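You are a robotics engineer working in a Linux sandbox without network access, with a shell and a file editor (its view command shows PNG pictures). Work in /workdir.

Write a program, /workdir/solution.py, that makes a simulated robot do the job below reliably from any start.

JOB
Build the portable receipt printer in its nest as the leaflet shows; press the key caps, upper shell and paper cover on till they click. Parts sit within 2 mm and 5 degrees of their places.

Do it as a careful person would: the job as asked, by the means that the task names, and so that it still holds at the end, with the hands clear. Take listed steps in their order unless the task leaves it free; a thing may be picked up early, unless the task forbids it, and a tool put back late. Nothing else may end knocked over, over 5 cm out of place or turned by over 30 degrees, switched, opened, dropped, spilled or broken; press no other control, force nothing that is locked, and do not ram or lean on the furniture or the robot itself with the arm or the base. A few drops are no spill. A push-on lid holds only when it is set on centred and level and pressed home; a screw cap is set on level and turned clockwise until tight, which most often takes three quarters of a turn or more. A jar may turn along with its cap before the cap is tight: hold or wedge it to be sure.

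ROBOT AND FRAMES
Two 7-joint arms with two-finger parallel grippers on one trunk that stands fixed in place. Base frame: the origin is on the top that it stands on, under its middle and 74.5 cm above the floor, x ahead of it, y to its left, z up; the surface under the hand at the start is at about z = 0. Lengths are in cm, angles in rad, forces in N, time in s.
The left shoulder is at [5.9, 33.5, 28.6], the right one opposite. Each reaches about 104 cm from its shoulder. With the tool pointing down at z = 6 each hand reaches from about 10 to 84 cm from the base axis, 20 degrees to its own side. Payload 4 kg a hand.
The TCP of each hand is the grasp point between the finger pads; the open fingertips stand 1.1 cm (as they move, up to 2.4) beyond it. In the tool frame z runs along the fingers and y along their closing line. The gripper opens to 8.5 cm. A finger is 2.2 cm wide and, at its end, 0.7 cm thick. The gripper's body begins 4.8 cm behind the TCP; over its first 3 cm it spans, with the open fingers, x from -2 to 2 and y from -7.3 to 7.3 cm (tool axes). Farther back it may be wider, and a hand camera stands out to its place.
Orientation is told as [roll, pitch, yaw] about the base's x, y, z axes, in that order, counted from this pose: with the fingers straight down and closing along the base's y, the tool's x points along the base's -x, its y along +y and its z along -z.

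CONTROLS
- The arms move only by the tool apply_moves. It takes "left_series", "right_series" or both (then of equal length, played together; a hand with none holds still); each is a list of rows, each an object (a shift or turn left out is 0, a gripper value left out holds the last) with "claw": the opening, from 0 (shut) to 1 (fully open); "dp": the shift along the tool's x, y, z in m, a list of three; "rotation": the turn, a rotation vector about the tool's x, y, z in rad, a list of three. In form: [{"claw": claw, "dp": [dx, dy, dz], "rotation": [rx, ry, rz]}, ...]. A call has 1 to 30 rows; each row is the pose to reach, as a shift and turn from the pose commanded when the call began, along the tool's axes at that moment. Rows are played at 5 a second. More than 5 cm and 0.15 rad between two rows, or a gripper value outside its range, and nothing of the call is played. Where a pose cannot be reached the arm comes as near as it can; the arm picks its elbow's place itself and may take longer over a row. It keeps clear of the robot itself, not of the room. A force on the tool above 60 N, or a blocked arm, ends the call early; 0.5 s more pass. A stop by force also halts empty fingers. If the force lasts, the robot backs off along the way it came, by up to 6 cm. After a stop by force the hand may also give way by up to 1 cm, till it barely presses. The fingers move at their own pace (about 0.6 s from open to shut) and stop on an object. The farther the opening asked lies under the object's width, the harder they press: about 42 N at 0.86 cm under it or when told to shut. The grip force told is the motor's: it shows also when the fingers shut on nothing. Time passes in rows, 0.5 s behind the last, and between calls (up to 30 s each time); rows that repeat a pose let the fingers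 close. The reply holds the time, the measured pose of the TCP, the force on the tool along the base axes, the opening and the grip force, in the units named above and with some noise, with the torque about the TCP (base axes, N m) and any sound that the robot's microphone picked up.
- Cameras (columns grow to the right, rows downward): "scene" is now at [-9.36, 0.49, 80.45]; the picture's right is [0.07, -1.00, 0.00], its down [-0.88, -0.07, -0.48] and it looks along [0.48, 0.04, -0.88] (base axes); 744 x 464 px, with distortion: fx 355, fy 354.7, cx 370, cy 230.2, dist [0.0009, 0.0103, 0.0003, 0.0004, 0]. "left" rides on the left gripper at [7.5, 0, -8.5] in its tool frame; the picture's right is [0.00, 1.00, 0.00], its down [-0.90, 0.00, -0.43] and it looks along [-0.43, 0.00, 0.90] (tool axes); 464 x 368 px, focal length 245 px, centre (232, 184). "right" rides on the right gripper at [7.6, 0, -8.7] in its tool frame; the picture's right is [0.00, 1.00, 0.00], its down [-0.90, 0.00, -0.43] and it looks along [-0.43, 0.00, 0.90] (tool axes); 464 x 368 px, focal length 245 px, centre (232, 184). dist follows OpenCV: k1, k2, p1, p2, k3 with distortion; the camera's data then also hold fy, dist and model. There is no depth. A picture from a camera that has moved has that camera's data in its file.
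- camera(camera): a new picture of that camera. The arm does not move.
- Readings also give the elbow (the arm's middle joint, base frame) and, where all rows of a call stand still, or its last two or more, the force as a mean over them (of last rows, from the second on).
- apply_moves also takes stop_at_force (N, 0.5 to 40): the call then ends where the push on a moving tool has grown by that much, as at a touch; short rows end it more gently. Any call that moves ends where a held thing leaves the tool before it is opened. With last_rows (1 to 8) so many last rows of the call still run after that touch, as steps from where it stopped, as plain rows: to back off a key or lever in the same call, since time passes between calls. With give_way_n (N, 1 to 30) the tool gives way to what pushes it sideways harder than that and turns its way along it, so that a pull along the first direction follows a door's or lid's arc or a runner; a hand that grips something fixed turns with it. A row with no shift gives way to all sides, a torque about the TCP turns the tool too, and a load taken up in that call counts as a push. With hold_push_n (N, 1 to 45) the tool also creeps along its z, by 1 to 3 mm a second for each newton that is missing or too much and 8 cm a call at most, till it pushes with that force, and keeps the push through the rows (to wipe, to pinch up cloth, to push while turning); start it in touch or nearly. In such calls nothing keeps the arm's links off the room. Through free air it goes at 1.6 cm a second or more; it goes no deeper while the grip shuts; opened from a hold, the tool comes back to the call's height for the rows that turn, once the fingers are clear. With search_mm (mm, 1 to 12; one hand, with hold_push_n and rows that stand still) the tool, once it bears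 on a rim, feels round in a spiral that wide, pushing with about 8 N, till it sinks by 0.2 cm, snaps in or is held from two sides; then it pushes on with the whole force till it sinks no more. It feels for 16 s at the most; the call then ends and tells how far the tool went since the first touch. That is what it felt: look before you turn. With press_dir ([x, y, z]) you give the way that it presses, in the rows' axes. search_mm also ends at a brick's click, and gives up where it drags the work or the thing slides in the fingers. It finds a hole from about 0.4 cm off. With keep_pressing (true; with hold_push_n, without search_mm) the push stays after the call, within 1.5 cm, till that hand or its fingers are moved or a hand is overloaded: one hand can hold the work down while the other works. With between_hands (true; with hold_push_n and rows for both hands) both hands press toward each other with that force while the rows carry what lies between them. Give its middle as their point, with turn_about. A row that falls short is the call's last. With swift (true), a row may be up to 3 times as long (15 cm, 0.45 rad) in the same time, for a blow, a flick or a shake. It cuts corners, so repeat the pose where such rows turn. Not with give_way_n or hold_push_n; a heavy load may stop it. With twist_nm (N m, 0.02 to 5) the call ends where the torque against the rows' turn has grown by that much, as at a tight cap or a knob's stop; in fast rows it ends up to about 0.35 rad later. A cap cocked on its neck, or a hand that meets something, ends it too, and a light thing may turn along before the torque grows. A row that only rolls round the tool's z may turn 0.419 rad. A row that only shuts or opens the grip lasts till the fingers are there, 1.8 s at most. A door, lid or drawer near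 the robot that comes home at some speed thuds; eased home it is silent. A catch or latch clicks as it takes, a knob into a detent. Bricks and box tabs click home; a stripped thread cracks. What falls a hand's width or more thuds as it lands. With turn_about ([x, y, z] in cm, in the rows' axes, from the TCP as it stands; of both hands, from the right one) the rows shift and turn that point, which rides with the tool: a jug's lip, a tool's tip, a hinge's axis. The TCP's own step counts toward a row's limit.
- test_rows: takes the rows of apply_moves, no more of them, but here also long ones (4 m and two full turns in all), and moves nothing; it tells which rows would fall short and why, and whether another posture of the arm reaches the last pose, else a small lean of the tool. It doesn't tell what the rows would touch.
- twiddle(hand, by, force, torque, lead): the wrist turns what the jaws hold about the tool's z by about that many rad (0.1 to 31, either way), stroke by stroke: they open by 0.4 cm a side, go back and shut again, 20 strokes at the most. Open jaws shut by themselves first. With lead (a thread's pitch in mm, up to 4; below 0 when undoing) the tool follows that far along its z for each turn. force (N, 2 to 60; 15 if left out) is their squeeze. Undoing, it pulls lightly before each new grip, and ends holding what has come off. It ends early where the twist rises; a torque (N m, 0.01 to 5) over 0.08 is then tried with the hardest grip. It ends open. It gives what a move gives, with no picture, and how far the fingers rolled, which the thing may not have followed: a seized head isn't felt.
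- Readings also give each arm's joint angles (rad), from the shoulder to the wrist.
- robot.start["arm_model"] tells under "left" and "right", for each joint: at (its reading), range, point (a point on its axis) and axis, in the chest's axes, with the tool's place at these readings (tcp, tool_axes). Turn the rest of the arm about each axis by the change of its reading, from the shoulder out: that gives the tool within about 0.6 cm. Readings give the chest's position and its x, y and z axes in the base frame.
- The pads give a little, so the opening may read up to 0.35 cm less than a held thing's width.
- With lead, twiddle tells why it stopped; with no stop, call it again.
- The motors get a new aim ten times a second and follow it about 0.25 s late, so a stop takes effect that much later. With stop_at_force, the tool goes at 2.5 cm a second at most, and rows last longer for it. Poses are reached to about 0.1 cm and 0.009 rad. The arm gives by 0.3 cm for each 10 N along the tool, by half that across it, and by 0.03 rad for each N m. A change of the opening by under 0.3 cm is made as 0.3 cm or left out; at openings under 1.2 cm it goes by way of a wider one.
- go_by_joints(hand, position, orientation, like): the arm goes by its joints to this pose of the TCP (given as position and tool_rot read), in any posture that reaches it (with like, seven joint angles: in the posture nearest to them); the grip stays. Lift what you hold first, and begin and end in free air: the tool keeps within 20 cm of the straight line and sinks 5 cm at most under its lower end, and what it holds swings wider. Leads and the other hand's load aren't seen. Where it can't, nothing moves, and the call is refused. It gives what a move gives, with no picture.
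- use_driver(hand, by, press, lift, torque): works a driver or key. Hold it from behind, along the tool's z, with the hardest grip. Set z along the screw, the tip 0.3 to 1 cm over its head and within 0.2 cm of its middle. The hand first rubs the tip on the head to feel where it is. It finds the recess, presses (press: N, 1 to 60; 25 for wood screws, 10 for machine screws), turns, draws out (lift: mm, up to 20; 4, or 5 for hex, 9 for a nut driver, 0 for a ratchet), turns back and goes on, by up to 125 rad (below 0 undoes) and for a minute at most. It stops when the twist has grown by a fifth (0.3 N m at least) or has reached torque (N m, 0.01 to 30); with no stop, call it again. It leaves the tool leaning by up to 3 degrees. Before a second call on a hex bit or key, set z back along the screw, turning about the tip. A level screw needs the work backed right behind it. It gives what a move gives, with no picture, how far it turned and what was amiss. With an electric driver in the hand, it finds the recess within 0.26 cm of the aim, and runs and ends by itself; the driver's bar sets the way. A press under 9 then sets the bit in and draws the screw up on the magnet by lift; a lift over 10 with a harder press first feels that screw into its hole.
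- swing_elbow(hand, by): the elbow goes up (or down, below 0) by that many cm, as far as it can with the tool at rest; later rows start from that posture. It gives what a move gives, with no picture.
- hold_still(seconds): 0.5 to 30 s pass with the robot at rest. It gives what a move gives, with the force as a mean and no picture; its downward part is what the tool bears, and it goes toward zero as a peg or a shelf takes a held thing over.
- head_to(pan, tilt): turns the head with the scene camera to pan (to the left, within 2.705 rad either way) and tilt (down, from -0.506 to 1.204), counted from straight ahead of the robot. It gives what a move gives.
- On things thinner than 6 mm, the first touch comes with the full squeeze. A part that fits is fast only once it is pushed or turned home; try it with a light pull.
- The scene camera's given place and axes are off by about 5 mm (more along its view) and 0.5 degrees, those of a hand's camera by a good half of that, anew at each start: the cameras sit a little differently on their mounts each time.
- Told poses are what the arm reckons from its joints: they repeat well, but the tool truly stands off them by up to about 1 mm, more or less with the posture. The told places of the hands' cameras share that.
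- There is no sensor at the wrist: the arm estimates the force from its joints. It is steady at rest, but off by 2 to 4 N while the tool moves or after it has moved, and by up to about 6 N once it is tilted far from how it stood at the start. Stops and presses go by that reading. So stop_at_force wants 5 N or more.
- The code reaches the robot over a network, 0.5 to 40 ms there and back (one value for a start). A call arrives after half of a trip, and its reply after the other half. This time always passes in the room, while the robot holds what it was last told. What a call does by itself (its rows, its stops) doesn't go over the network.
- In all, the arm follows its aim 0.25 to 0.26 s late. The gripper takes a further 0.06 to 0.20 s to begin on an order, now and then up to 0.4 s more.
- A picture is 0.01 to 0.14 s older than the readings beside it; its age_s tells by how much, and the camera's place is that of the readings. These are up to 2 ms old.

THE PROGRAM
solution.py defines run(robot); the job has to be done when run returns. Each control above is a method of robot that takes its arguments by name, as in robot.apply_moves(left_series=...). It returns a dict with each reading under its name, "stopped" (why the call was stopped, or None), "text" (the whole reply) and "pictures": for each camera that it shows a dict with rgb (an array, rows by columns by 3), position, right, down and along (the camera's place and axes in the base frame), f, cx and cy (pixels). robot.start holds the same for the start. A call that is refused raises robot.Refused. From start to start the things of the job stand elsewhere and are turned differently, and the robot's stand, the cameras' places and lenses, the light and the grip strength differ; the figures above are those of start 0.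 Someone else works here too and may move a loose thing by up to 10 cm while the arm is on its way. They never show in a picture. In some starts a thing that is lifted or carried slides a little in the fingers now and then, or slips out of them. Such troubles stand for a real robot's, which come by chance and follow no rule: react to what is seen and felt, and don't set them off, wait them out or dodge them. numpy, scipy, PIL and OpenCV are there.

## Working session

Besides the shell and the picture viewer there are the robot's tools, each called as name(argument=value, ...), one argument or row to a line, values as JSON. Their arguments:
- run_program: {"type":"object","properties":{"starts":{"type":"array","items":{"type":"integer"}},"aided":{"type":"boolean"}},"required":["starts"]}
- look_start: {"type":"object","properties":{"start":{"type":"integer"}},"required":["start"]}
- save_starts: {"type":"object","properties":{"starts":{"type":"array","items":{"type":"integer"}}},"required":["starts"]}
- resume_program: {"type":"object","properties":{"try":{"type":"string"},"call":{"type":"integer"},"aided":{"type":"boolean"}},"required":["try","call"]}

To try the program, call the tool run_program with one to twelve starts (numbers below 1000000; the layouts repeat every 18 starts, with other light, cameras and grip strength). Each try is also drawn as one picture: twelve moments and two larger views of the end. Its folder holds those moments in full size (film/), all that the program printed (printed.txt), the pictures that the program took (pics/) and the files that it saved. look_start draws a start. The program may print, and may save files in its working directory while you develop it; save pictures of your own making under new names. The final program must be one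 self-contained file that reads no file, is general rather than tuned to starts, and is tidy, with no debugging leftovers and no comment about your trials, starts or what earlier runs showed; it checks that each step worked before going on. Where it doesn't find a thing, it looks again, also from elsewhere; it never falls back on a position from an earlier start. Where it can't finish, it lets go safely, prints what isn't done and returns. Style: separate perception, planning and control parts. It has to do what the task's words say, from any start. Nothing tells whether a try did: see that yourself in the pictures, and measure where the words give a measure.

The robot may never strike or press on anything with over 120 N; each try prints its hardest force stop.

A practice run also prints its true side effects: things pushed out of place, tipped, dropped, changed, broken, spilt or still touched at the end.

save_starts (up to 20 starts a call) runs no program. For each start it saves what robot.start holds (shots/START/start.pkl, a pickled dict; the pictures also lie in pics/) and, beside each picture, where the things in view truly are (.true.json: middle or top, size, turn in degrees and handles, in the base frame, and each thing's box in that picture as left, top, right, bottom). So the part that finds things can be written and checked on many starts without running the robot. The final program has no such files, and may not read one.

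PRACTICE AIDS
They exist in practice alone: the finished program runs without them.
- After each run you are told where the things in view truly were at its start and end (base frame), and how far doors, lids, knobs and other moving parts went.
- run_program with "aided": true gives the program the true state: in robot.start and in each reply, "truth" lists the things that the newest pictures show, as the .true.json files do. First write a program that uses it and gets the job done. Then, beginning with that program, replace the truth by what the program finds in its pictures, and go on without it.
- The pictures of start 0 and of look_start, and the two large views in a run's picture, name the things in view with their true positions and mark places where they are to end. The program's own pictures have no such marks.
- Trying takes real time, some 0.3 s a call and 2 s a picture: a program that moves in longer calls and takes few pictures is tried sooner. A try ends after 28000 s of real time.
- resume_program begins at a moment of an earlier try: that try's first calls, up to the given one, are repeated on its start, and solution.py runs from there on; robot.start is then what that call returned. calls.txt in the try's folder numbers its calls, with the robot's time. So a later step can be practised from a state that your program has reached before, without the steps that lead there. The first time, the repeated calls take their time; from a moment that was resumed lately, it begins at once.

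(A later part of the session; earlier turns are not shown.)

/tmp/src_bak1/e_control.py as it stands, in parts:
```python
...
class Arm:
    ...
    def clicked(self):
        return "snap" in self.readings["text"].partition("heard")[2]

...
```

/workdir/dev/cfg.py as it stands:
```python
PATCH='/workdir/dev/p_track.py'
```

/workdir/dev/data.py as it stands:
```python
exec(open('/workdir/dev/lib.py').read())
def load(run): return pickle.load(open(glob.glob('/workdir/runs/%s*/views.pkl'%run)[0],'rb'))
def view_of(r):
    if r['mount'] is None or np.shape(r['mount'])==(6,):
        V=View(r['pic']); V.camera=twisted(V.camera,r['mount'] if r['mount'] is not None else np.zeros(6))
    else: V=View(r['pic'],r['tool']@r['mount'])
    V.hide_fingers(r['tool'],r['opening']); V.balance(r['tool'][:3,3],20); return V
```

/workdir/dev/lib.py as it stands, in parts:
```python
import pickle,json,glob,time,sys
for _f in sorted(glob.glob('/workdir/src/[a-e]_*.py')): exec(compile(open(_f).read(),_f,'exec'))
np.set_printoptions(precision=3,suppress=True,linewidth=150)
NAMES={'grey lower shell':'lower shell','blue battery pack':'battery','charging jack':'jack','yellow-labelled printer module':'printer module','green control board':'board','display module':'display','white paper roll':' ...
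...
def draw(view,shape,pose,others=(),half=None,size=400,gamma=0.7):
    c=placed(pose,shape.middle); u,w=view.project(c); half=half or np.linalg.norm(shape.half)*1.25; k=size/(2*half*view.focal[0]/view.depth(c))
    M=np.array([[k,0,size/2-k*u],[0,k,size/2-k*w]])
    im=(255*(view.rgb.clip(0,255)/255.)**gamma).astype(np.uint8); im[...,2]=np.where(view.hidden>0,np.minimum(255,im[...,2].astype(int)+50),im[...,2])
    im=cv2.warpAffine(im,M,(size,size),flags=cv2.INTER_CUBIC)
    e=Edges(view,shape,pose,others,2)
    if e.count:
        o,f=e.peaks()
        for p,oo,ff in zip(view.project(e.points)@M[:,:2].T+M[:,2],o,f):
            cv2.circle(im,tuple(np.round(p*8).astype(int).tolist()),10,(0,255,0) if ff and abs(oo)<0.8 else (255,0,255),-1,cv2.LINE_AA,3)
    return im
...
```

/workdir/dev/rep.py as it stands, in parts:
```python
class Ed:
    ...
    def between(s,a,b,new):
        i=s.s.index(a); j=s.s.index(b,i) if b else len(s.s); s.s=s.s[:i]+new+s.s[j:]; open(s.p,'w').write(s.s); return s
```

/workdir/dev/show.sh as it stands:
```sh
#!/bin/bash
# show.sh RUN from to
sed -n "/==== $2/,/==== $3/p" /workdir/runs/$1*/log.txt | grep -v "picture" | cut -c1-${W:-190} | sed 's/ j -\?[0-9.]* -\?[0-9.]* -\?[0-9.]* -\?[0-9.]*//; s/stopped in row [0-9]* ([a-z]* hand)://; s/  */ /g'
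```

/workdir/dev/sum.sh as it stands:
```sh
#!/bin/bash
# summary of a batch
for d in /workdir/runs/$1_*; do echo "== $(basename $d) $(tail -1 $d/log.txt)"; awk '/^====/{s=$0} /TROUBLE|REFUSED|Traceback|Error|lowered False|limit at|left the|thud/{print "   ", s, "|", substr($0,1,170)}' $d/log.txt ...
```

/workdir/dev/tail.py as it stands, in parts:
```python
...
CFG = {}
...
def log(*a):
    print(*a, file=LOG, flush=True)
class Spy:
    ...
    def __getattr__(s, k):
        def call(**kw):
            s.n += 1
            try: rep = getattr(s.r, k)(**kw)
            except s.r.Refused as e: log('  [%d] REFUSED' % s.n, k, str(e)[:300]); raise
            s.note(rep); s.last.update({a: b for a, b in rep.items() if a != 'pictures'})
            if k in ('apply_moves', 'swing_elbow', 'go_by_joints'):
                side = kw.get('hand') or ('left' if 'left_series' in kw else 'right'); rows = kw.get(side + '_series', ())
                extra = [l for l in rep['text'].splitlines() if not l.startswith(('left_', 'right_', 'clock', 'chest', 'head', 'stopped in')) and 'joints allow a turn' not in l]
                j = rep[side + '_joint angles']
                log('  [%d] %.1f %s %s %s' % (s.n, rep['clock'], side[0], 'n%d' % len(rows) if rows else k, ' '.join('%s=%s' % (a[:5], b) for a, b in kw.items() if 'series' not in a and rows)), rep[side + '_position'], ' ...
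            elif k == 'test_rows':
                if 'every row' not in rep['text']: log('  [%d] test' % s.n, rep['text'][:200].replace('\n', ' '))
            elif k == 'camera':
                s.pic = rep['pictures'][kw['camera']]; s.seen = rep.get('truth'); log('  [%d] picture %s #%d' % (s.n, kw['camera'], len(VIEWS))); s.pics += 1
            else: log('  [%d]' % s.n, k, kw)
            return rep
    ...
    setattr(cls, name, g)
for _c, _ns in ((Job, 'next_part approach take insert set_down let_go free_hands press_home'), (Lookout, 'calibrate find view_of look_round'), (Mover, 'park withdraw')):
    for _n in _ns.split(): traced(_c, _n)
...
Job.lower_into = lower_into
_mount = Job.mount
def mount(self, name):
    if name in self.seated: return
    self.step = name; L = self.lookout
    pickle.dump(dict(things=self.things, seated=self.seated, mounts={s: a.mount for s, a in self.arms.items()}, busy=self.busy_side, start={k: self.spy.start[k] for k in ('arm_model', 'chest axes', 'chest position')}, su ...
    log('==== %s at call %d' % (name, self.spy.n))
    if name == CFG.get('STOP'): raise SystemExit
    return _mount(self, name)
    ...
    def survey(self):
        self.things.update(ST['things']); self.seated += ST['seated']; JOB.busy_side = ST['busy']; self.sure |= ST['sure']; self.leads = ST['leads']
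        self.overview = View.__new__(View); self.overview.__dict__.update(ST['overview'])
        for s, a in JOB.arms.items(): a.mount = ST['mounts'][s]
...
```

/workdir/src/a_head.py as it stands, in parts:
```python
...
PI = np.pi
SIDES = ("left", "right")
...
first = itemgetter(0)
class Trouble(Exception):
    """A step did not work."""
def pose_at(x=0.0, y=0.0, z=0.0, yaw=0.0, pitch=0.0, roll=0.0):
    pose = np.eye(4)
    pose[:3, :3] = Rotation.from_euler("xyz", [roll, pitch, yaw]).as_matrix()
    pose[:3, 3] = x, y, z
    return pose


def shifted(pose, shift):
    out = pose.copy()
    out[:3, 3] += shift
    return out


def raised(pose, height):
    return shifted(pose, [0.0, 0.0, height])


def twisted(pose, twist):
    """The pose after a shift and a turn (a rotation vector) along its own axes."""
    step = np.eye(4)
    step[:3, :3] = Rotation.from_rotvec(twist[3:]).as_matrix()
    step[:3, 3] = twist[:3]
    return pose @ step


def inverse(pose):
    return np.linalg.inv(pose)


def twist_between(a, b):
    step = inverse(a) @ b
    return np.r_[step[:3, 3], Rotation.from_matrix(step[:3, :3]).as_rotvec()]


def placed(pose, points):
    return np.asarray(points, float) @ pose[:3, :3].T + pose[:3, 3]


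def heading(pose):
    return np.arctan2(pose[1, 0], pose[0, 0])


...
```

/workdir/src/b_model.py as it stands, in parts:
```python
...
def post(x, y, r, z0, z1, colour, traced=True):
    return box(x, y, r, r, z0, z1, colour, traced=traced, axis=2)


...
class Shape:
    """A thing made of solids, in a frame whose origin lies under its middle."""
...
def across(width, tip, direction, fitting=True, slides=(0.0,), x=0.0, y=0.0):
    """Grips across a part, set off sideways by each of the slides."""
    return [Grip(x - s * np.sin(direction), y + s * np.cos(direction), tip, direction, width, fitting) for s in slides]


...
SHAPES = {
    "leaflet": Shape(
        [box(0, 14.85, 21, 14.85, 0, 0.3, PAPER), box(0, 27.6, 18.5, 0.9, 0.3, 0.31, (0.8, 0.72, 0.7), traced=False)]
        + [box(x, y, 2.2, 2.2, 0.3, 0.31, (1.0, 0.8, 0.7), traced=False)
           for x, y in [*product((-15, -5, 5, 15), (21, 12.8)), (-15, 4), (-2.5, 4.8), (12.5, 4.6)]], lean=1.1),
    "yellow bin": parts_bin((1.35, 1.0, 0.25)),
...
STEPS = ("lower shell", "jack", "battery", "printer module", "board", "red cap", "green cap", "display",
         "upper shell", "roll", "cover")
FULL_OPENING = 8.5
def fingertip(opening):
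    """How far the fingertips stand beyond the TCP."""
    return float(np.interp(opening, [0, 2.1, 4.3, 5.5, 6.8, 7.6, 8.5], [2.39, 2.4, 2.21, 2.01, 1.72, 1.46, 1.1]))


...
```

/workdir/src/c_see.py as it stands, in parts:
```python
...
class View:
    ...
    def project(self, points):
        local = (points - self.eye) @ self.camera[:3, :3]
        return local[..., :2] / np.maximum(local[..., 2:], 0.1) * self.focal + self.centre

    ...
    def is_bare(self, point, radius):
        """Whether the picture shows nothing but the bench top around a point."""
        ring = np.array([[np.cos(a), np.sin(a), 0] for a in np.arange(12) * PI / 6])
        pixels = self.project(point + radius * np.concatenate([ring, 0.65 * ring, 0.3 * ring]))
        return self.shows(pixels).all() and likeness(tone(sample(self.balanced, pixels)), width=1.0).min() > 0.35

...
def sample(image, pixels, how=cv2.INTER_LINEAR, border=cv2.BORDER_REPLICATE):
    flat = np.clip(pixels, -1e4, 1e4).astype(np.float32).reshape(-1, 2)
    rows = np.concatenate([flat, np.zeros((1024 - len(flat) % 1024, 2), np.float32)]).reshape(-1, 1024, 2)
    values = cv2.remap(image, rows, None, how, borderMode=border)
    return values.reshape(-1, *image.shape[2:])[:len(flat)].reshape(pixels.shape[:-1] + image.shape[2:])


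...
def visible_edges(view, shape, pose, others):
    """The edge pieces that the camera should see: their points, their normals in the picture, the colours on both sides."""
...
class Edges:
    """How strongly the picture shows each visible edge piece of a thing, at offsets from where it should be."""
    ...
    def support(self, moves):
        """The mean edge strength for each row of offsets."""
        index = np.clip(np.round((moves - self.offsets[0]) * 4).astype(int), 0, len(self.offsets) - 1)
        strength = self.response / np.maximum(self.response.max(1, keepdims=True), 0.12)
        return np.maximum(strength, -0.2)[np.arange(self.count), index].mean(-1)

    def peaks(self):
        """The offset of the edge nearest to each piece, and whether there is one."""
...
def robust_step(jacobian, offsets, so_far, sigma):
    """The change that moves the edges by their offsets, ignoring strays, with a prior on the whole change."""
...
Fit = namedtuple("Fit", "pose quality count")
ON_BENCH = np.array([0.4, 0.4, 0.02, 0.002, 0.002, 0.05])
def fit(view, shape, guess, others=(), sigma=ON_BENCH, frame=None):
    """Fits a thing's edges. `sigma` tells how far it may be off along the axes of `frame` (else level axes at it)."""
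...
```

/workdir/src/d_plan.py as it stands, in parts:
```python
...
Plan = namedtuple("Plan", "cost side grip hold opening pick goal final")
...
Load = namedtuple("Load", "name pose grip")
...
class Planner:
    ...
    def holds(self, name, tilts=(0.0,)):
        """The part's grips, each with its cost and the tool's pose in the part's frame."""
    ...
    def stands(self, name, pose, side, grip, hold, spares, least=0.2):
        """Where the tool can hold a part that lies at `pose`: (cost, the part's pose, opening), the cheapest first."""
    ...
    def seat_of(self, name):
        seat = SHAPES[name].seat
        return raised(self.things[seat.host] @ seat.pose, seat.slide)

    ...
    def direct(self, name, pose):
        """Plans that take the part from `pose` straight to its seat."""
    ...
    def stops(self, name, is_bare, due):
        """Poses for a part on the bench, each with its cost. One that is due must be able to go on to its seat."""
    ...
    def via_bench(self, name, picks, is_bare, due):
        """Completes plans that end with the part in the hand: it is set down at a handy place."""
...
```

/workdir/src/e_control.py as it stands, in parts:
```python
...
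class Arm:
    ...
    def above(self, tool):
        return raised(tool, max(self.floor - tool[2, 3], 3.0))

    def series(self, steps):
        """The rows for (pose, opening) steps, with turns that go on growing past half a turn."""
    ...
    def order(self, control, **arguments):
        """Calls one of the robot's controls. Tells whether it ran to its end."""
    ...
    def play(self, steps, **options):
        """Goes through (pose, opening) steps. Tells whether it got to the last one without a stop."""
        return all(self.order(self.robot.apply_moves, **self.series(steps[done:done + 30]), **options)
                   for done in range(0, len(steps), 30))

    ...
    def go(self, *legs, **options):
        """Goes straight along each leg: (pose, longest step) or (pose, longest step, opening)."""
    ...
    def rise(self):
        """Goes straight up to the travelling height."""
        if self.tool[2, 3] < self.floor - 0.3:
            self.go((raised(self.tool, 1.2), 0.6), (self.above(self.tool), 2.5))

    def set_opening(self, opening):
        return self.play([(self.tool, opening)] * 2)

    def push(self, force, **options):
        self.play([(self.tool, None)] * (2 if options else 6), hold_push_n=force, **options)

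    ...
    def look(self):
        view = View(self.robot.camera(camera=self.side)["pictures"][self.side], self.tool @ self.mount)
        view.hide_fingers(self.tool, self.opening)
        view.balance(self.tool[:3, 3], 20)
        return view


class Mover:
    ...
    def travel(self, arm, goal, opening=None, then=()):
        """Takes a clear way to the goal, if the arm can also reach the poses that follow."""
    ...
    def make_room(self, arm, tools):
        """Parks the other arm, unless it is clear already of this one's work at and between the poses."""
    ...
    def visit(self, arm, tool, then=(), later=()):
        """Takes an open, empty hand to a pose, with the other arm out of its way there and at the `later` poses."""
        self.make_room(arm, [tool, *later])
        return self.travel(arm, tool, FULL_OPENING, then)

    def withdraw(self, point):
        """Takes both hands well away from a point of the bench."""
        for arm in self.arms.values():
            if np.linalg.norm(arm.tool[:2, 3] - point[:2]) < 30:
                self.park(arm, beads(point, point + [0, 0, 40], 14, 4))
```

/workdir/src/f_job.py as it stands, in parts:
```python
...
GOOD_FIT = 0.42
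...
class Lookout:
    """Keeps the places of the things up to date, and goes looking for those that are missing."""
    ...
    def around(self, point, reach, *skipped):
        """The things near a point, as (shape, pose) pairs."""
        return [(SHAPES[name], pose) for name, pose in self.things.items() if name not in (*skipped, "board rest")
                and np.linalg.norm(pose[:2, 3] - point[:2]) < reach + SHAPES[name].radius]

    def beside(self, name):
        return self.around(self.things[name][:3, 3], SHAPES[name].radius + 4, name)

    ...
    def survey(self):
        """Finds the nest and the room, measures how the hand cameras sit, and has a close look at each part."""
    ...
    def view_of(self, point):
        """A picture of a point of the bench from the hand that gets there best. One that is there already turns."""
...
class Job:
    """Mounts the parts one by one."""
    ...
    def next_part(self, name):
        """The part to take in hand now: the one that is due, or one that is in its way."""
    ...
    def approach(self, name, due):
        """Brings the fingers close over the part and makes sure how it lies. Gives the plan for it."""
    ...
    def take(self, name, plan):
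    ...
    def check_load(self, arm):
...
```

```bash
cd /workdir; W=170 dev/show.sh 016_start128 "red cap" "display" | grep -v "^approach\|^next\|best "; W=150 dev/show.sh 016_start132 "roll" "cover" | grep -v "^park" | sed -n 6,50p
```

```text
==== red cap at call 150
 [152] 257.8 r n15 [60.79, -27.83, 8.75] yaw -0.39 F [-0.2, 2.0, 0.7] o 8.5 
take red cap right cost 1.9 grip [0. 0. 0.55 0. 1.3 ] open 3.1 tilt 0.00 final True
 [154] 260.2 r n4 [60.66, -27.89, 5.47] yaw -0.39 F [-0.5, 2.5, -0.5] o 3.08 
 [156] 262.1 r n6 stop_=8 [60.81, -27.89, 3.0] yaw -0.39 F [-0.5, 2.1, -0.6] o 3.08 
 [157] 263.4 r n2 [60.82, -27.9, 3.0] yaw -0.39 F [-0.2, 1.8, -0.3] o 1.33 
 [158] 265.2 r n6 [60.82, -27.94, 9.59] yaw -0.39 F [1.2, 2.0, 0.3] o 1.33 
insert red cap right cost 1.9 grip [0. 0. 0.55 0. 1.3 ] open 3.1 tilt 0.00 final True
 [160] 269.4 r n18 [28.26, -1.12, 9.37] yaw -1.58 F [-0.4, -1.0, -1.8] o 1.33 
 fit red cap q0.55 n7 [ 0. -0.12 -0.02] [1. 0. 0.] vs truth [ 0.07 -0.08 -0.26] 0.0 tilt 3 | guess [ 0.07 0.05 -0.24] 0.0 tilt 3
 fit board q0.84 n112 [-0. 0.07 0.03] [ 0. -0. 0.] vs truth [-0.02 0.04 0.02] -0.3 | guess [-0.09 0.03 -0.01] -0.4
 [162] 271.2 r n5 [28.18, -1.19, 7.73] yaw -1.57 F [-0.9, 1.2, -1.0] o 1.33 
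 [163] 273.7 r n9 stop_=6 [28.33, -1.29, 6.6] yaw -1.58 F [-0.9, 0.8, 1.5] o 1.33 FORCE 
 lowered True [-0.06 0.07 0.06] [-0.1 -0. 0.3]
 [164] 275.5 r n6 hold_=12 [28.29, -1.26, 6.43] yaw -1.58 F [-3.1, -0.9, 11.4] o 1.33 heard: snap
let_go right 
 [165] 278.2 r n5 [28.33, -1.28, 8.92] yaw -1.58 F [-0.1, 0.9, -0.3] o 8.5 
 fit red cap q0.55 n18 [ 0.01 -0.02 0.02] [-0.1 0.1 0. ] vs truth [-0.03 0.02 0.06] 0.0 | guess [-0.04 0.05 0.05] 0.0
==== green cap at call 166
 [168] 284.2 r n22 [40.24, -6.39, 8.92] yaw 1.97 F [0.3, 0.1, -2.9] o 8.5 
take green cap right cost 2.3 grip [0. 0.5 0.55 0. 1.3 ] open 3.1 tilt 0.00 final True
 [170] 286.4 r n4 [40.17, -6.32, 5.51] yaw 1.97 F [0.1, -0.2, -0.8] o 3.08 
 [172] 288.2 r n6 stop_=8 [40.28, -6.38, 2.97] yaw 1.96 F [-0.3, 1.4, -0.6] o 3.08 
 [173] 289.6 r n2 [40.45, -6.33, 2.91] yaw 1.96 F [4.1, 1.8, -0.2] o 1.33 
 [174] 291.3 r n6 [40.28, -6.27, 9.58] yaw 1.96 F [-0.1, 1.4, -1.6] o 1.33 
insert green cap right cost 2.3 grip [0. 0.5 0.55 0. 1.3 ] open 3.1 tilt 0.00 final True
 [176] 295.8 r n19 [28.54, 3.74, 9.51] yaw -1.97 F [1.4, 1.1, -1.1] o 1.33 
 fit green cap q0.27 n7 [ 0.01 0.23 -0.05] [ 0.1 -0. -0. ] vs truth [-0.08 -0.07 -0.26] 0.0 tilt 4 | guess [-0.17 -0.28 -0.21] 0.0 tilt 4
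 fit board q0.79 n49 [0.03 0.03 0.02] [ 0. -0. 0.2] vs truth [0.01 0. 0.03] -0.2 | guess [-0.02 0.04 0.02] -0.3
 [178] 297.6 r n5 [28.56, 3.66, 7.52] yaw -1.97 F [0.9, 1.4, 0.7] o 1.33 
 [179] 299.8 r n8 stop_=6 [28.51, 3.82, 6.68] yaw -1.97 F [-0.5, 0.0, 2.0] o 1.33 FORCE 
 lowered True [ 0.08 -0.05 -0.1 ] [-0.1 0.1 0.2]
 [180] 301.6 r n6 hold_=12 [28.53, 3.88, 6.61] yaw -1.97 F [-0.4, -0.4, 10.8] o 1.29 
 [181] 303.3 r n6 hold_=22 [28.74, 4.18, 6.06] yaw -1.97 F [0.7, 3.6, 20.9] o 1.29 
let_go right 
 [182] 306.5 r n5 [28.54, 3.75, 7.99] yaw -1.97 F [0.1, 1.2, -1.1] o 8.5 
press_home right green cap
 [183] 307.7 r n3 [28.28, 3.3, 8.16] yaw -1.97 F [0.6, -0.5, -1.4] o 0.0 
 [184] 309.5 r n6 stop_=6 [28.34, 3.19, 7.28] yaw -1.97 F [-2.2, 2.1, 0.9] o 0.0 FORCE 
 [185] 311.3 r n6 hold_=15 [28.42, 3.39, 7.17] yaw -1.97 F [-2.2, 1.7, 15.5] o 0.0 
 [186] 313.0 r n6 hold_=28 [28.75, 3.76, 6.74] yaw -1.97 F [1.7, 2.1, 27.3] o 0.0 
 [187] 314.8 r n6 hold_=40 [28.87, 3.76, 6.69] yaw -1.97 F [1.6, -0.9, 39.5] o 0.0 
 [188] 316.1 r n4 [28.41, 3.25, 7.54] yaw -1.97 F [-0.2, -0.2, -0.3] o 0.0 
 [189] 317.7 r n2 [28.41, 3.25, 7.53] yaw -1.97 F [-0.3, 0.0, -0.3] o 8.5 
 fit green cap q0.14 n18 [-0.06 0.14 -0.02] [-0. -0. 0.] vs truth [-0.39 -1.04 0.34] 0.0 tilt 90 | guess [-0.39 -1.19 0.36] 0.0 tilt 90
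==== display at call 190
next_part roll
approach roll 
 TROUBLE in approach no hand can get at the roll
free_hands 
next_part roll
approach roll 
 [232] 395.8 r n19 [17.68, -62.88, 13.11] yaw 1.02 F [-0.6, -0.3, -0.6] o 8.53 
 [234] 400.3 l n19 [25.27, -20.88, 8.96] yaw -2.59 F [0.7, -0.9, -0.4] o 8.48 
 best roll q0.85 n22 [ 24.32 -21.43 0. ] vs truth [0.03 0.07 0. ] -0.6
 best roll q0.85 n22 [ 24.32 -21.43 0. ] vs truth [0.02 0.07 0. ] -0.6
 fit cradle q0.85 n22 [-0.04 0.02 0. ] [ 0. -0. -0.1] vs truth [ 0.05 0.02 -0.05] -0.1 | guess [ 0.03 -0.02 -0.05] -0.1
 [237] 405.1 r n9 [-12.9, -58.9, 13.08] yaw 0.03 F [0.0, 0.1, 0.6] o 8.53 
 [239] 410.6 l n25 [23.36, -22.09, 9.01] yaw 0.55 F [-0.3, -0.6, 0.4] o 8.48 
 best roll q0.84 n22 [ 24.3 -21.54 0.01] vs truth [ 0. -0.04 0.01] -0.4
 best roll q0.84 n22 [ 24.3 -21.54 0.01] vs truth [-0. -0.04 0.01] -0.4
 [242] 418.8 l n25 [24.26, -21.53, 9.01] yaw -2.59 F [0.9, -1.2, -0.4] o 8.48 
 best roll q0.85 n22 [ 24.34 -21.46 0. ] vs truth [0.04 0.04 0. ] -0.6
 best roll q0.85 n22 [ 24.35 -21.46 0.01] vs truth [0.05 0.04 0.01] -0.6
 fit cradle q0.85 n22 [-0.02 0.05 0. ] [ 0. -0. 0.1] vs truth [ 0.08 -0. -0.05] -0.0 | guess [ 0.03 -0.02 -0.05] -0.1
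 [245] 426.7 l n25 [23.32, -22.06, 9.01] yaw 0.55 F [0.7, -1.9, -1.3] o 8.48 
 best roll q0.80 n22 [ 24.32 -21.53 0.01] vs truth [ 0.02 -0.03 0.01] -0.3
 best roll q0.80 n22 [ 24.32 -21.53 0.01] vs truth [ 0.02 -0.03 0.01] -0.3
 [248] 434.4 l n25 [24.34, -21.53, 8.91] yaw -2.59 F [1.1, -0.7, -0.6] o 8.48 
 best roll q0.85 n22 [ 24.33 -21.46 -0. ] vs truth [ 0.03 0.04 -0. ] -0.5
 best roll q0.85 n22 [ 24.34 -21.45 0.01] vs truth [0.04 0.04 0.01] -0.5
 fit cradle q0.85 n22 [-0.02 0.05 0.01] [ 0. -0. 0.] vs truth [ 0.07 0. -0.04] -0.0 | guess [ 0.03 -0.02 -0.05] -0.1
 [251] 442.1 l n25 [23.29, -22.11, 9.08] yaw 0.55 F [1.4, -1.3, -1.1] o 8.48 
 best roll q0.84 n22 [ 24.29 -21.54 0.01] vs truth [-0.01 -0.04 0.01] -0.5
 best roll q0.84 n22 [ 24.29 -21.54 0. ] vs truth [-0.01 -0.04 0. ] -0.5
 TROUBLE in approach the roll is not where it was seen
free_hands 
next_part roll
approach roll 
 [254] 451.2 l n25 [24.23, -21.52, 8.91] yaw -2.59 F [0.6, -1.9, -0.6] o 8.48 
 best roll q0.85 n22 [ 24.33 -21.45 -0. ] vs truth [ 0.03 0.05 -0. ] -0.6
 best roll q0.85 n22 [ 24.33 -21.44 0. ] vs truth [0.03 0.05 0. ] -0.6
 fit cradle q0.85 n22 [-0.03 0.04 0. ] [-0. -0. 0.1] vs truth [ 0.06 0.01 -0.05] 0.0 | guess [ 0.03 -0.02 -0.05] -0.1
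 [257] 459.1 l n25 [23.37, -22.03, 9.03] yaw 0.55 F [0.7, -1.3, -0.7] o 8.48 
 best roll q0.80 n22 [ 24.33 -21.5 0. ] vs truth [ 0.03 -0. 0. ] -0.5
 best roll q0.80 n22 [ 24.33 -21.5 0. ] vs truth [ 0.03 -0. 0. ] -0.5
 [260] 466.8 l n25 [24.32, -21.55, 8.97] yaw -2.59 F [0.9, -2.1, -1.2] o 8.48 
 best roll q0.85 n22 [ 24.34 -21.45 0. ] vs truth [0.04 0.05 0. ] -0.6
 best roll q0.85 n22 [ 24.34 -21.45 0. ] vs truth [0.04 0.05 0. ] -0.6
 fit cradle q0.85 n22 [-0.03 0.06 0.01] [ 0. -0. 0.1] vs truth [ 0.09 0.02 -0.04] -0.0 | guess [ 0.03 -0.02 -0.05] -0.1
 [263] 474.6 l n25 [23.36, -22.06, 9.02] yaw 0.55 F [0.3, -0.8, -0.4] o 8.48 
```

```bash
cd /workdir; cp -r src /tmp/src_016; cat > /tmp/e.py <<'EOF'
exec(open('/workdir/dev/rep.py').read())
b=Ed('b_model.py')
b('''# Where a part goes: on which host, at which pose there, how far above that it first meets its guides,
# for a part that clicks, where on it to press, and how far it slides in by itself where the fingers can't follow.
Seat = namedtuple("Seat", "host pose lead press slide", defaults=(None, 0.0))''',
'''# Where a part goes: on which host, at which pose there, and how far above that it first meets its guides. It is
# pushed on in the grip till it `clicks`, or afterwards at the point `press`, or it `slide`s the last bit by itself.
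Seat = namedtuple("Seat", "host pose lead clicks press slide", defaults=(False, None, 0.0))''')
b('''    return Shape([post(0, 0, 0.64, 0, 1.18, colour)], fold=0, grips=across(1.3, 0.55, 0, slides=(0, 0.5, -0.5)),
                 seat=Seat("board", pose_at(x, -1.5, 0.57), 0.55, (0, 0, 1.18)))''',
'''    return Shape([post(0, 0, 0.64, 0, 1.18, colour)], fold=0,
                 grips=across(1.3, 0.45, 0) + across(1.3, 0.3, 0, False, slides=(0.6, -0.6)),
                 seat=Seat("board", pose_at(x, -1.5, 0.57), 0.55, clicks=True))''')
b('1.7, (0, 0.75, 1.95))),','1.7, press=(0, 0.75, 1.95))),')
b('0.7, (0, 0, 1.17))),','0.7, clicks=True)),')
b('pose_at(0, 4.64, -1.2), 3.85','pose_at(0, 4.92, -1.2), 3.85')
b('pose_at(0, 4.15, 0.24, PI)','pose_at(0, 4.24, 0.24, PI)')

c=Ed('c_see.py')
c('''    """How strongly the picture shows each visible edge piece of a thing, at offsets from where it should be."""

    def __init__(self, view, shape, pose, others, span):
        points, normals, colours = visible_edges(view, shape, pose, others)
''','''    """How strongly the picture shows each visible edge piece of some things, at offsets from where it should be."""

    def __init__(self, view, bodies, others, span):
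        pieces = [visible_edges(view, *body, [*bodies[:k], *bodies[k + 1:], *others]) for k, body in enumerate(bodies)]
        points, normals, colours = map(np.concatenate, zip(*pieces))
''')
c.between('def fit(view, shape, guess','def best_fit','''def fit(view, shape, guess, others=(), sigma=ON_BENCH, frame=None, riders=()):
    """Fits the edges of a thing and of the riders that move with it.

    `sigma` tells how far it may be off along the axes of `frame`, or else along level axes at its middle.
    """
    frame = pose_at(*placed(guess, shape.middle)) if frame is None else frame
    sigma = sigma * [1, 1, 1, 1, 1, max(1, 3 / shape.radius) if shape.fold else 1e-3]

    def moved(twist):
        return [(body, twisted(frame, twist) @ inverse(frame) @ pose) for body, pose in [(shape, guess), *riders]]

    edges = Edges(view, moved(np.zeros(6)), others, 12)
    if edges.count < 4:
        return Fit(guess, 0.0, edges.count)
    jacobian = edges.jacobian(frame)
    _, sizes, directions = np.linalg.svd(jacobian * sigma / np.sqrt(edges.count), full_matrices=False)
    grids = [np.linspace(-1.6, 1.6, 2 * int(min(10, 3.2 * size)) + 1) * (3.2 * size >= 1) for size in sizes[:3]]
    trials = np.array(list(product(*grids))) @ directions[:3]
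    twist = sigma * trials[np.argmax(edges.support(trials * sigma @ jacobian.T) - 0.01 * (trials ** 2).sum(1))]
    for span in (3, 2, 2, 2):
        edges = Edges(view, moved(twist), others, span)
        if edges.count < 4:
            return Fit(guess, 0.0, edges.count)
        offsets, found = edges.peaks()
        jacobian = edges.jacobian(twisted(frame, twist))
        step = robust_step(jacobian[found], offsets[found], twist, sigma)
        twist = twist + step
    agree = found & (np.abs(offsets - jacobian @ step) < 0.8)
    return Fit(moved(twist)[0][1], agree.sum() / (edges.count + 4), edges.count)


''')
c('edges = Edges(view, shape, pose if spell else own, others, 2.5)','edges = Edges(view, [(shape, pose if spell else own)], others, 2.5)')

d=Ed('d_plan.py')
d('''        polar = np.array([(bearing, distance, height, np.clip(now[3], 1.0, 2 * PI - 1.0), 0, 0)
                          for bearing in np.arange(-2.8, 2.81, 0.2) for distance, height in ((32, 13), (24, 10.5), (40, 24))])''',
'''        bearings = np.arange(-0.6, 2.8, 0.3) * np.sign(limb.shoulder[1])
        polar = np.array([(bearing, distance, height, np.clip(now[3], 1.0, 2 * PI - 1.0), 0, 0)
                          for bearing, (distance, height) in product(bearings, ((32, 13), (25, 10.5), (40, 24)))])''')
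d.between('    def via_bench(','    def neighbours','''    def via_bench(self, name, picks, is_bare, due):
        """Completes plans that end with the part in the hand: it is set down at a handy place. The cheapest first."""
        plans = []
        for onward, stop in self.stops(name, is_bare, due) if picks else ():
            for plan in picks:
                for put_cost, goal, _ in self.stands(name, stop, plan.side, plan.grip, plan.hold, (1.0,))[:2]:
                    swing = self.swing(plan.side, plan.pick, goal @ plan.hold)
                    plans.append(plan._replace(cost=plan.cost + put_cost + onward + 0.15 * swing, goal=goal))
            if len(plans) > 24 * len(picks):
                break
        return sorted(plans, key=first)

    def staged(self, name, is_bare, due):
        """Plans that take the part by any grip, if need be with the tool tilted, and set it down at a handier place."""
        picks = [Plan(cost + stand[0], side, grip, hold, stand[2], stand[1] @ hold, None, False)
                 for side, (cost, grip, hold) in product(SIDES, self.holds(name, (0.0, 0.25, -0.25, 0.5, -0.5)))
                 for stand in self.picks(name, self.things[name], side, grip, hold)[:4]]
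        return self.via_bench(name, sorted(picks, key=first)[:8], is_bare, due)

''')

e=Ed('e_control.py')
e('''        self.load = None
        self.clicks = 0
''','''        self.aim = self.tool        # the pose that the arm was last told to take; rows count from there
        self.load = None
        self.clicks = 0
''')
e('twist = twist_between(self.tool, pose)\n            turn','twist = twist_between(self.aim, pose)\n            turn')
e('''    def order(self, control, **arguments):
        """Calls one of the robot's controls. Tells whether it ran to its end."""''','''    def order(self, control, goal=None, **arguments):
        """Calls one of the robot's controls, which may have a goal for the tool. Tells whether it ran to its end."""''')
e('''        return not reply["stopped"] and "out of reach" not in reply["text"]
''','''        done = not reply["stopped"] and "out of reach" not in reply["text"]
        miss = twist_between(self.tool, self.tool if goal is None else goal)
        self.aim = twisted(self.tool, 0.75 * miss * (done and np.linalg.norm(miss[:3]) < 0.3))
        return done
''')
e('''        return all(self.order(self.robot.apply_moves, **self.series(steps[done:done + 30]), **options)
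                   for done in range(0, len(steps), 30))''','''        calls = [steps[k:k + 30] for k in range(0, len(steps), 30)]
        return all(self.order(self.robot.apply_moves, call[-1][0], **self.series(call), **options) for call in calls)''')
e('steps, pose = [], self.tool\n','steps, pose = [], self.aim\n')
e('self.go((raised(self.tool, 1.2), 0.6), (self.above(self.tool), 2.5))','self.go((raised(self.aim, 1.2), 0.6), (self.above(self.aim), 2.5))')
e('return self.play([(self.tool, opening)] * 2)','return self.play([(self.aim, opening)] * 2)')
e('''        self.play([(self.tool, None)] * (2 if options else 6), hold_push_n=force, **options)''',
'''        rows = self.series([(self.aim, None)] * (2 if options else 6))
        self.order(self.robot.apply_moves, **rows, hold_push_n=force, **options)''')
e('arm.polar, busy)[:5])','arm.polar, busy)[:8])')

f=Ed('f_job.py')
f('''IN_PLACE = np.array([0.15, 0.15, 0.02, 0.002, 0.002, 0.012])
IN_HAND = np.array([0.25, 0.06, 0.15, 0.004, 0.04, 0.012])
''','''# How far a thing may be from where it is expected: along and about the three axes.
IN_NEST = np.array([0.15, 0.15, 0.02, 0.002, 0.002, 0.012])
IN_SEAT = np.array([0.2, 0.2, 0.1, 0.01, 0.01, 0.03])
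IN_HAND = np.array([0.25, 0.06, 0.15, 0.004, 0.04, 0.012])
''')
f('''        self.overview = None
''','''        self.overview = None
        self.on_bench = [limb.shoulder[:2] for limb in planner.limbs.values()]
''')
f('''    # ---- with the head camera
''','''    def is_bare(self, point, radius):
        """Whether there is free bench top around a point. The top is sure to reach between the things seen on it."""
        outline = cv2.convexHull(np.array(self.on_bench, np.float32))
        return cv2.pointPolygonTest(outline, point[:2].tolist(), False) > 0 and self.overview.is_bare(point, radius)

    # ---- with the head camera
''')
f('''            raise Trouble("the nest is nowhere to be seen")
''','''            raise Trouble("the nest is nowhere to be seen")
        self.on_bench += list(placed(self.things["nest"], [(-30, 20, 0), (30, 20, 0)])[:, :2])
''')
f('''        self.sure.add(name)
        if name == "board"''','''        self.sure.add(name)
        self.on_bench.append(pose[:2, 3])
        if name == "board"''')
f('''                if found:
                    return True
        return False

''','''                if found:
                    return True
        return False

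    # ---- at the nest

    def in_hand(self, view, arm):
        """The arm's load as it is known, or as the picture shows it where it has clearly slid in the fingers."""
        name, pose, grip = arm.load
        shape, expected = SHAPES[name], arm.tool @ pose
        others, tips = self.around(expected[:3, 3], 12), arm.tool @ pose_at(z=fingertip(grip.width))
        for doubt, least in ((1.0, 0.5), (2.5, 0.6)):
            found = fit(view, shape, expected, others, doubt * IN_HAND, tips)
            if found.quality > least:
                shift, turn = offset(shape, expected, found.pose)
                return Load(name, inverse(arm.tool) @ found.pose, grip) if shift > 0.3 or turn > 0.06 else arm.load
        return arm.load

    def align(self, view, body):
        """Measures the nest together with all that is in it. The body, a (shape, pose) pair, may hide some of that."""
        nest, group = self.things["nest"], ["nest", *self.seated]
        riders = [(SHAPES[name], self.things[name]) for name in self.seated]
        found = fit(view, SHAPES["nest"], nest, [body, *self.around(nest[:3, 3], 14, *group)], IN_NEST, riders=riders)
        if found.quality > GOOD_FIT:
            change = levelled(found.pose, nest[2, 3]) @ inverse(nest)
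            self.things.update({name: change @ self.things[name] for name in group})

    def measure_host(self, view, host, body):
        self.align(view, body)
        found = fit(view, SHAPES[host], self.things[host], [body, *self.beside(host)], 0.4 * IN_NEST)
        if found.quality > GOOD_FIT and found.count > 50:
            self.things[host] = levelled(found.pose, self.things[host][2, 3])

    def in_seat(self, view, name, turn):
        """Whether a part that has been let go is in its seat; None where the picture doesn't tell."""
        shape, seat = SHAPES[name], SHAPES[name].seat
        self.align(view, (shape, self.things.pop(name)))
        self.things[name] = wanted = self.things[seat.host] @ seat.pose @ turn
        if seat.slide:
            top = placed(wanted, [(x * shape.half[0], 0, shape.top) for x in (-0.6, 0, 0.6)])
            return True if sample(view.balanced, view.project(top)).min() > 0.7 else None
        found = fit(view, shape, wanted, self.beside(name), IN_SEAT)
        if found.quality < GOOD_FIT:
            return None
        shift, turn = offset(shape, wanted, found.pose)
        fits = shift < 0.3 and turn < 0.08
        self.things[name] = levelled(found.pose, wanted[2, 3]) if fits else found.pose
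        return fits

    def confirm(self, arm, name, turn):
        """Checks a part that was felt to go home. It is believed to be there unless it is seen to be elsewhere."""
        view, point = arm.look(), self.things[name][:3, 3]
        verdict = self.in_seat(view, name, turn)
        if verdict is None:
            view = self.view_of(point) or view
            verdict = self.in_seat(view, name, turn)
        if verdict is None:
            verdict = not self.spot(view, name, point, 14.0) or np.linalg.norm(self.things[name][:3, 3] - point) < 0.3
        return verdict

''')
f.between('        plans = self.planner.direct(name, self.things[name]) if due','    def next_part','''        plans = self.planner.direct(name, self.things[name]) if due else []
        if min(map(cost, plans), default=np.inf) > 9:
            plans += [plan._replace(cost=plan.cost + 4) for plan in self.planner.staged(name, self.lookout.is_bare, due)]
        best = {}
        for plan in sorted(plans, key=cost):
            best.setdefault((plan.side, plan.pick.tobytes()), plan)
        return list(best.values())[:8]

''')
f('''            raise Trouble(f"the {name} is nowhere to be seen")
        for other''','''            raise Missing(f"the {name} is nowhere to be seen")
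        for other''')
f.between('        seen_from = None\n','            self.busy_side, view','''        seen_from = None
        for _ in range(6):
            plans = self.plans(name, due)
            for plan in plans:
                arm = self.arms[plan.side]
                twist = twist_between(arm.tool, arm.above(plan.pick))
                if (seen_from is arm and np.linalg.norm(twist[:3]) < 2.0 and np.linalg.norm(twist[3:]) < 0.25
                        and plan.cost < plans[0].cost + 2):
                    return plan
            for plan in plans:
                arm = self.arms[plan.side]
                if self.mover.visit(arm, arm.above(plan.pick), [plan.pick], [arm.above(plan.goal @ plan.hold)]):
                    break
                self.failed_picks.append(plan.pick)
            else:
                raise Trouble(f"no hand can get at the {name}")
''')
f.between('    # ---- putting it down','def run(robot)','''    def carry(self, arm, hover, put):
        """Takes the part in the hand to a pose from which it can be lowered. Tells whether it got there."""
        self.mover.make_room(arm, [hover])
        arrived = self.mover.travel(arm, hover, then=[put])
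        self.check_load(arm)
        return arrived

    # ---- putting it down

    def let_go(self, arm, spare):
        name, pose, grip = arm.load
        self.things[name], arm.load = arm.tool @ pose, None
        hover = arm.above(arm.aim)
        arm.go((arm.aim, 1, max(grip.width + spare, 1.3)), (raised(arm.aim, 1.2), 0.7), (hover, 2.5), (hover, 1, FULL_OPENING))

    def set_down(self, arm):
        """Sets the part in the hand down on the bench; one that is due where it can be taken on to its seat."""
        name, pose, grip = arm.load
        held = [Plan(0.0, arm.side, grip, inverse(pose), arm.opening, arm.tool, None, False)]
        plans = (self.planner.via_bench(name, held, self.lookout.is_bare, name == STEPS[len(self.seated)])
                 or self.planner.via_bench(name, held, self.lookout.is_bare, False))
        for plan in plans[:8]:
            put = plan.goal @ plan.hold
            if self.carry(arm, arm.above(put), put):
                arm.go((raised(put, 2.0), 1.5), (raised(put, 1.2), 0.4))
                if not arm.go((raised(put, -0.8), 0.25), stop_at_force=6):
                    self.let_go(arm, 1.0)
                    self.things[name] = plan.goal
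                    return
                arm.rise()
        raise Trouble(f"there is no way to set the {name} down")

    def free_hands(self):
        """Lifts the hands clear, and sets down what they hold."""
        for arm in self.arms.values():
            try:
                arm.rise()
                if arm.load:
                    self.check_load(arm)
                    self.set_down(arm)
            except Trouble:
                pass

    # ---- seating it

    def line_up(self, arm, turn):
        """Brings the part over its host and measures both; gives the tool's pose that seats the part."""
        name, pose, _ = arm.load
        shape = SHAPES[name]
        put = self.planner.seat_of(name) @ turn @ inverse(pose)
        ahead = placed(pose, shape.corners)[:, 0].max()
        if not self.carry(arm, arm.above(put) @ pose_at(x=-np.clip(1.3 * (ahead - 1.3), 0, 6)), put):
            raise Trouble(f"there is no way to bring the {name} to its place")
        view = arm.look()
        arm.load = self.lookout.in_hand(view, arm)
        self.lookout.measure_host(view, shape.seat.host, (shape, arm.tool @ arm.load.pose))
        return self.planner.seat_of(name) @ turn @ inverse(arm.load.pose)

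    def lower_into(self, arm, put):
        """Lowers the part into its guides, feeling for them if it lands on a rim. Tells whether it went home."""
        seat, clicks = SHAPES[arm.load.name].seat, arm.clicks
        gate, slack = seat.lead - seat.slide, 0.35 if seat.press or seat.clicks else 0.2

        def deep():
            return arm.tool[2, 3] - put[2, 3] < slack

        def home():
            return arm.clicks > clicks if seat.clicks else deep()

        arm.go((arm.above(put), 3), (raised(put, gate + 0.8), 1.5), (raised(put, gate + 0.4), 0.25))
        arm.go((raised(put, gate + 0.3), 0.2), (raised(put, 0 if seat.slide else -0.6), 0.2), stop_at_force=6)
        self.check_load(arm)
        if not home() and deep():
            arm.push(12)
        if not home():
            arm.push(16 if seat.clicks else 8, search_mm=3)
        self.check_load(arm)
        return home()

    def press_home(self, arm, name):
        """Presses on a part with shut fingers. Tells whether it clicked."""
        spot, clicks = placed(self.things[name], SHAPES[name].seat.press), arm.clicks
        tool = shifted(arm.aim, spot + [0, 0, fingertip(0)] - arm.aim[:3, 3])
        arm.go((arm.above(tool), 3, 0.0), (raised(tool, 1.0), 1.5))
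        arm.go((raised(tool, -0.5), 0.25), stop_at_force=6)
        for force in (20, 30, 42):
            if arm.clicks == clicks:
                arm.push(force)
        arm.rise()
        arm.set_opening(FULL_OPENING)
        return arm.clicks > clicks

    def insert(self, name, plan):
        arm, seat = self.arms[plan.side], SHAPES[name].seat
        turn, clicks = inverse(self.planner.seat_of(name)) @ plan.goal, arm.clicks
        for _ in range(2):
            if self.lower_into(arm, self.line_up(arm, turn)):
                break
            arm.rise()
        else:
            raise Trouble(f"the {name} does not go into its place")
        self.let_go(arm, 0.5)
        if seat.press and arm.clicks == clicks and not self.press_home(arm, name):
            raise Trouble(f"the {name} does not click")
        if not self.lookout.confirm(arm, name, turn) and arm.clicks == clicks:
            raise Trouble(f"the {name} did not stay in its place")
        self.seated.append(name)

    # ---- the whole

    def mount(self, name):
        """Tries to get a part into its seat till it is there."""
        troubles = []
        self.failed_picks.clear()
        for _ in range(12):
            try:
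                part = self.next_part(name)
                plan = self.approach(part, part == name)
                self.take(part, plan)
                if plan.final:
                    return self.insert(name, plan)
                self.set_down(self.arms[plan.side])
            except Trouble as trouble:
                troubles.append(trouble)
                self.free_hands()
                if sum(isinstance(t, Missing) for t in troubles) > 1 or any(arm.load for arm in self.arms.values()):
                    break
        raise troubles[-1] if troubles else Trouble(f"the {name} could not be brought to its place")

    def run(self):
        try:
            self.lookout.survey()
            for name in STEPS:
                self.mount(name)
        except Trouble as trouble:
            print(f"Stopped: {trouble}. Not mounted: {', '.join(STEPS[len(self.seated):])}.")
        if "nest" in self.things:
            self.mover.withdraw(self.things["nest"][:3, 3])


''')
a=Ed('a_head.py')
a('''    """A step did not work."""
''','''    """A step did not work."""


class Missing(Trouble):
    """A part was not found, though it was looked for everywhere."""
''')
a('''def wrapped(angle):''','''def levelled(pose, height):
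    return pose_at(*pose[:2, 3], height, heading(pose))


def wrapped(angle):''')
c('''def best_fit(view''','''def offset(shape, a, b):
    """How far a thing's middle moves, and how far it turns, between two poses."""
    return np.linalg.norm(placed(a, shape.middle) - placed(b, shape.middle)), np.linalg.norm(twist_between(a, b)[3:])


def best_fit(view''')
EOF
python3 /tmp/e.py; sed -i 's/Edges(view,shape,pose,others,2)/Edges(view,[(shape,pose)],others,2)/' dev/lib.py
python3 - <<'EOF'
p='/workdir/dev/tail.py'; s=open(p).read()
s=s.replace("            s.n += 1\n","            s.n += 1\n            if s.last.get('clock', 0) > CFG.get('CAP', 1100): log('TROUBLE clock cap'); raise SystemExit\n")
s=s.replace("sure=L.sure, leads=L.leads,","sure=L.sure, leads=L.leads, on_bench=L.on_bench,")
s=s.replace("self.leads = ST['leads']","self.leads = ST['leads']; self.on_bench = ST['on_bench']")
s=s.replace("'next_part approach take insert set_down let_go free_hands press_home'","'next_part approach take insert set_down free_hands press_home'")
s=s.replace("_mount = Job.mount","""_cf = Lookout.confirm
def confirm(self, arm, name, turn):
    r = _cf(self, arm, name, turn); st = SHAPES[name].seat; d = twist_between(self.things[st.host] @ st.pose, self.things[name] @ inverse(turn)); log('      confirmed', name, r, d[:3], np.degrees(d[3:]).round(1)); return r
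Lookout.confirm = confirm
_ih = Lookout.in_hand
def in_hand(self, view, arm):
    r = _ih(self, view, arm)
    if r is not arm.load: log('      SLID', (r.pose - arm.load.pose)[:3, 3])
    return r
Lookout.in_hand = in_hand
_mount = Job.mount""")
open(p,'w').write(s)
EOF
sed -i 's/TROUBLE|REFUSED/TROUBLE|SLID|confirmed.*False|searc=|REFUSED/' dev/sum.sh; : > dev/cfg.py; bash dev/mk.sh
```

```text
1892 solution.py
```

```bash
cd /workdir; sed -i 's/shift, turn = offset(shape, wanted, found.pose)/shift, angle = offset(shape, wanted, found.pose)/; s/fits = shift < 0.3 and turn < 0.08/fits = shift < 0.3 and angle < 0.08/; s/shift, turn = offset(shape, expected, found.pose)/shift, angle = offset(shape, expected, found.pose)/; s/if shift > 0.3 or turn > 0.06 else/if shift > 0.3 or angle > 0.06 else/' src/f_job.py; sed -i "s#glob.glob('/workdir/src/\[a-e\]_\*.py')#glob.glob('/workdir/src/[a-f]_*.py')#" dev/lib.py; cat > /tmp/a.py <<'EOF'
exec(open('/workdir/dev/data.py').read())
np.set_printoptions(precision=2)
for run in sys.argv[1:]:
    R=load(run); L=Lookout.__new__(Lookout); L.things={}; L.seated=[]; prev=None
    for i,r in enumerate(R):
        if not r['fits'] or r['step'] is None: continue
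        T={NAMES[t['name']]:t for t in r['truth']}
        keep={n:L.things[n] for n in ['nest']+r['seated'] if n in L.things and (n=='nest' or n in L.seated or n==prev)}
        L.things=dict(r['things']); L.things.update(keep); L.seated=list(r['seated']); n=r['step']
        def e(n,p): return (placed(p,SHAPES[n].middle)-T[n]['centre'])[:2] if n in T else np.array([9,9.])
        t=time.time()
        if r['load']:
            V=view_of(r); host=SHAPES[n].seat.host
            L.measure_host(V,host,(SHAPES[n],r['tool']@r['load'][1]))
            h=host if host!='nest' else None
            print(run[-3:],n.ljust(15),'host new',e(host,L.things[host]),'old',e(host,r['fits'][1][2]),'%.1fs'%(time.time()-t))
        elif len(r['fits'])==1 and r['fits'][0][0]==n and np.linalg.norm(r['things'][n][:2,3]-r['things']['nest'][:2,3])<7:
            V=view_of(r); st=SHAPES[n].seat; turn=inverse(r['things'][st.host]@st.pose)@r['things'][n]; turn=pose_at(yaw=heading(turn))
            v=L.in_seat(V,n,turn); prev=n
            d=twist_between(L.things[st.host]@st.pose,L.things[n]@inverse(turn))
            print('      seat',v,d[:2],'%.1f'%np.degrees(d[5]),'err',e(n,L.things[n]))
EOF
python3 /tmp/a.py 016_start126 > /tmp/o1 & python3 /tmp/a.py 016_start128 > /tmp/o2; wait; cat /tmp/o1 /tmp/o2
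```

```text
126 lower shell     host new [9. 9.] old [9. 9.] 0.2s
      seat True [0.07 0.07] -0.5 err [ 0.11 -0.06]
126 jack            host new [ 0.05 -0.03] old [ 0.05 -0.03] 0.5s
      seat True [ 0.03 -0.03] 0.1 err [-0.01 -0.06]
126 battery         host new [ 0.02 -0.06] old [ 0.02 -0.06] 0.6s
      seat True [0.03 0.  ] 0.0 err [-0.05 -0.1 ]
126 printer module  host new [ 0.08 -0.02] old [ 0.07 -0.02] 0.6s
      seat True [0.  0.1] 0.2 err [-0.01 -0.01]
126 board           host new [ 0.06 -0.02] old [ 0.06 -0.02] 0.8s
      seat True [ 0.04 -0.  ] 0.2 err [0.05 0.02]
126 red cap         host new [ 0.04 -0.01] old [ 0.03 -0.02] 0.8s
      seat True [ 0.04 -0.04] -0.0 err [ 0.02 -0.04]
126 green cap       host new [-0.01 -0.02] old [-0.01 -0.01] 1.0s
      seat True [-0.05 -0.03] 0.0 err [0.04 0.02]
126 display         host new [0.09 0.04] old [0.11 0.05] 0.9s
      seat True [-0.02  0.11] 0.2 err [0.1  0.05]
126 upper shell     host new [ 0.05 -0.03] old [ 0.3  -0.05] 1.0s
      seat True [0.01 0.12] 0.3 err [ 0.16 -0.04]
126 roll            host new [ 0.16 -0.03] old [ 0.18 -0.03] 0.8s
      seat True [0. 0.] 0.0 err [-0.12  0.05]
126 cover           host new [ 0.13 -0.1 ] old [ 0.14 -0.13] 1.0s
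126 cover           host new [0.02 0.04] old [0.03 0.01] 1.0s
126 cover           host new [0.12 0.03] old [0.13 0.01] 0.9s
      seat True [0.02 0.04] -0.2 err [ 0.09 -0.09]
128 lower shell     host new [9. 9.] old [9. 9.] 0.2s
      seat True [0.04 0.03] -0.3 err [ 0.08 -0.03]
128 jack            host new [-0.   -0.02] old [-0.   -0.03] 0.6s
      seat True [ 0.03 -0.02] 0.7 err [-0.01 -0.07]
128 battery         host new [0.05 0.01] old [0.05 0.01] 0.6s
      seat True [-0.07  0.01] -0.0 err [-0.03 -0.01]
128 printer module  host new [0.01 0.04] old [0.01 0.04] 0.6s
      seat True [0.09 0.  ] 0.2 err [0.03 0.01]
128 board           host new [0.01 0.02] old [0.01 0.02] 0.8s
      seat True [ 0.   -0.04] -0.0 err [-0.1   0.03]
128 red cap         host new [-0.02  0.03] old [-0.02  0.04] 0.8s
      seat True [ 0.01 -0.  ] -0.0 err [-0.03  0.  ]
128 green cap       host new [-0.04  0.01] old [0.01 0.  ] 0.8s
      seat None [0. 0.] -0.0 err [-0.49 -1.22]
128 display         host new [-0.02  0.05] old [-0.01  0.  ] 0.9s
      seat True [-0.    0.09] -0.0 err [ 0.07 -0.08]
128 upper shell     host new [ 0.04 -0.01] old [-0.07 -0.04] 1.2s
      seat True [0.01 0.07] 0.2 err [0.06 0.01]
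128 roll            host new [ 0.04 -0.05] old [ 0.02 -0.02] 1.1s
      seat True [0. 0.] -0.0 err [-0.    0.01]
128 cover           host new [0.08 0.  ] old [0.1  0.06] 1.0s
      seat True [-0.12 -0.21] -1.5 err [-0.21  0.15]
```

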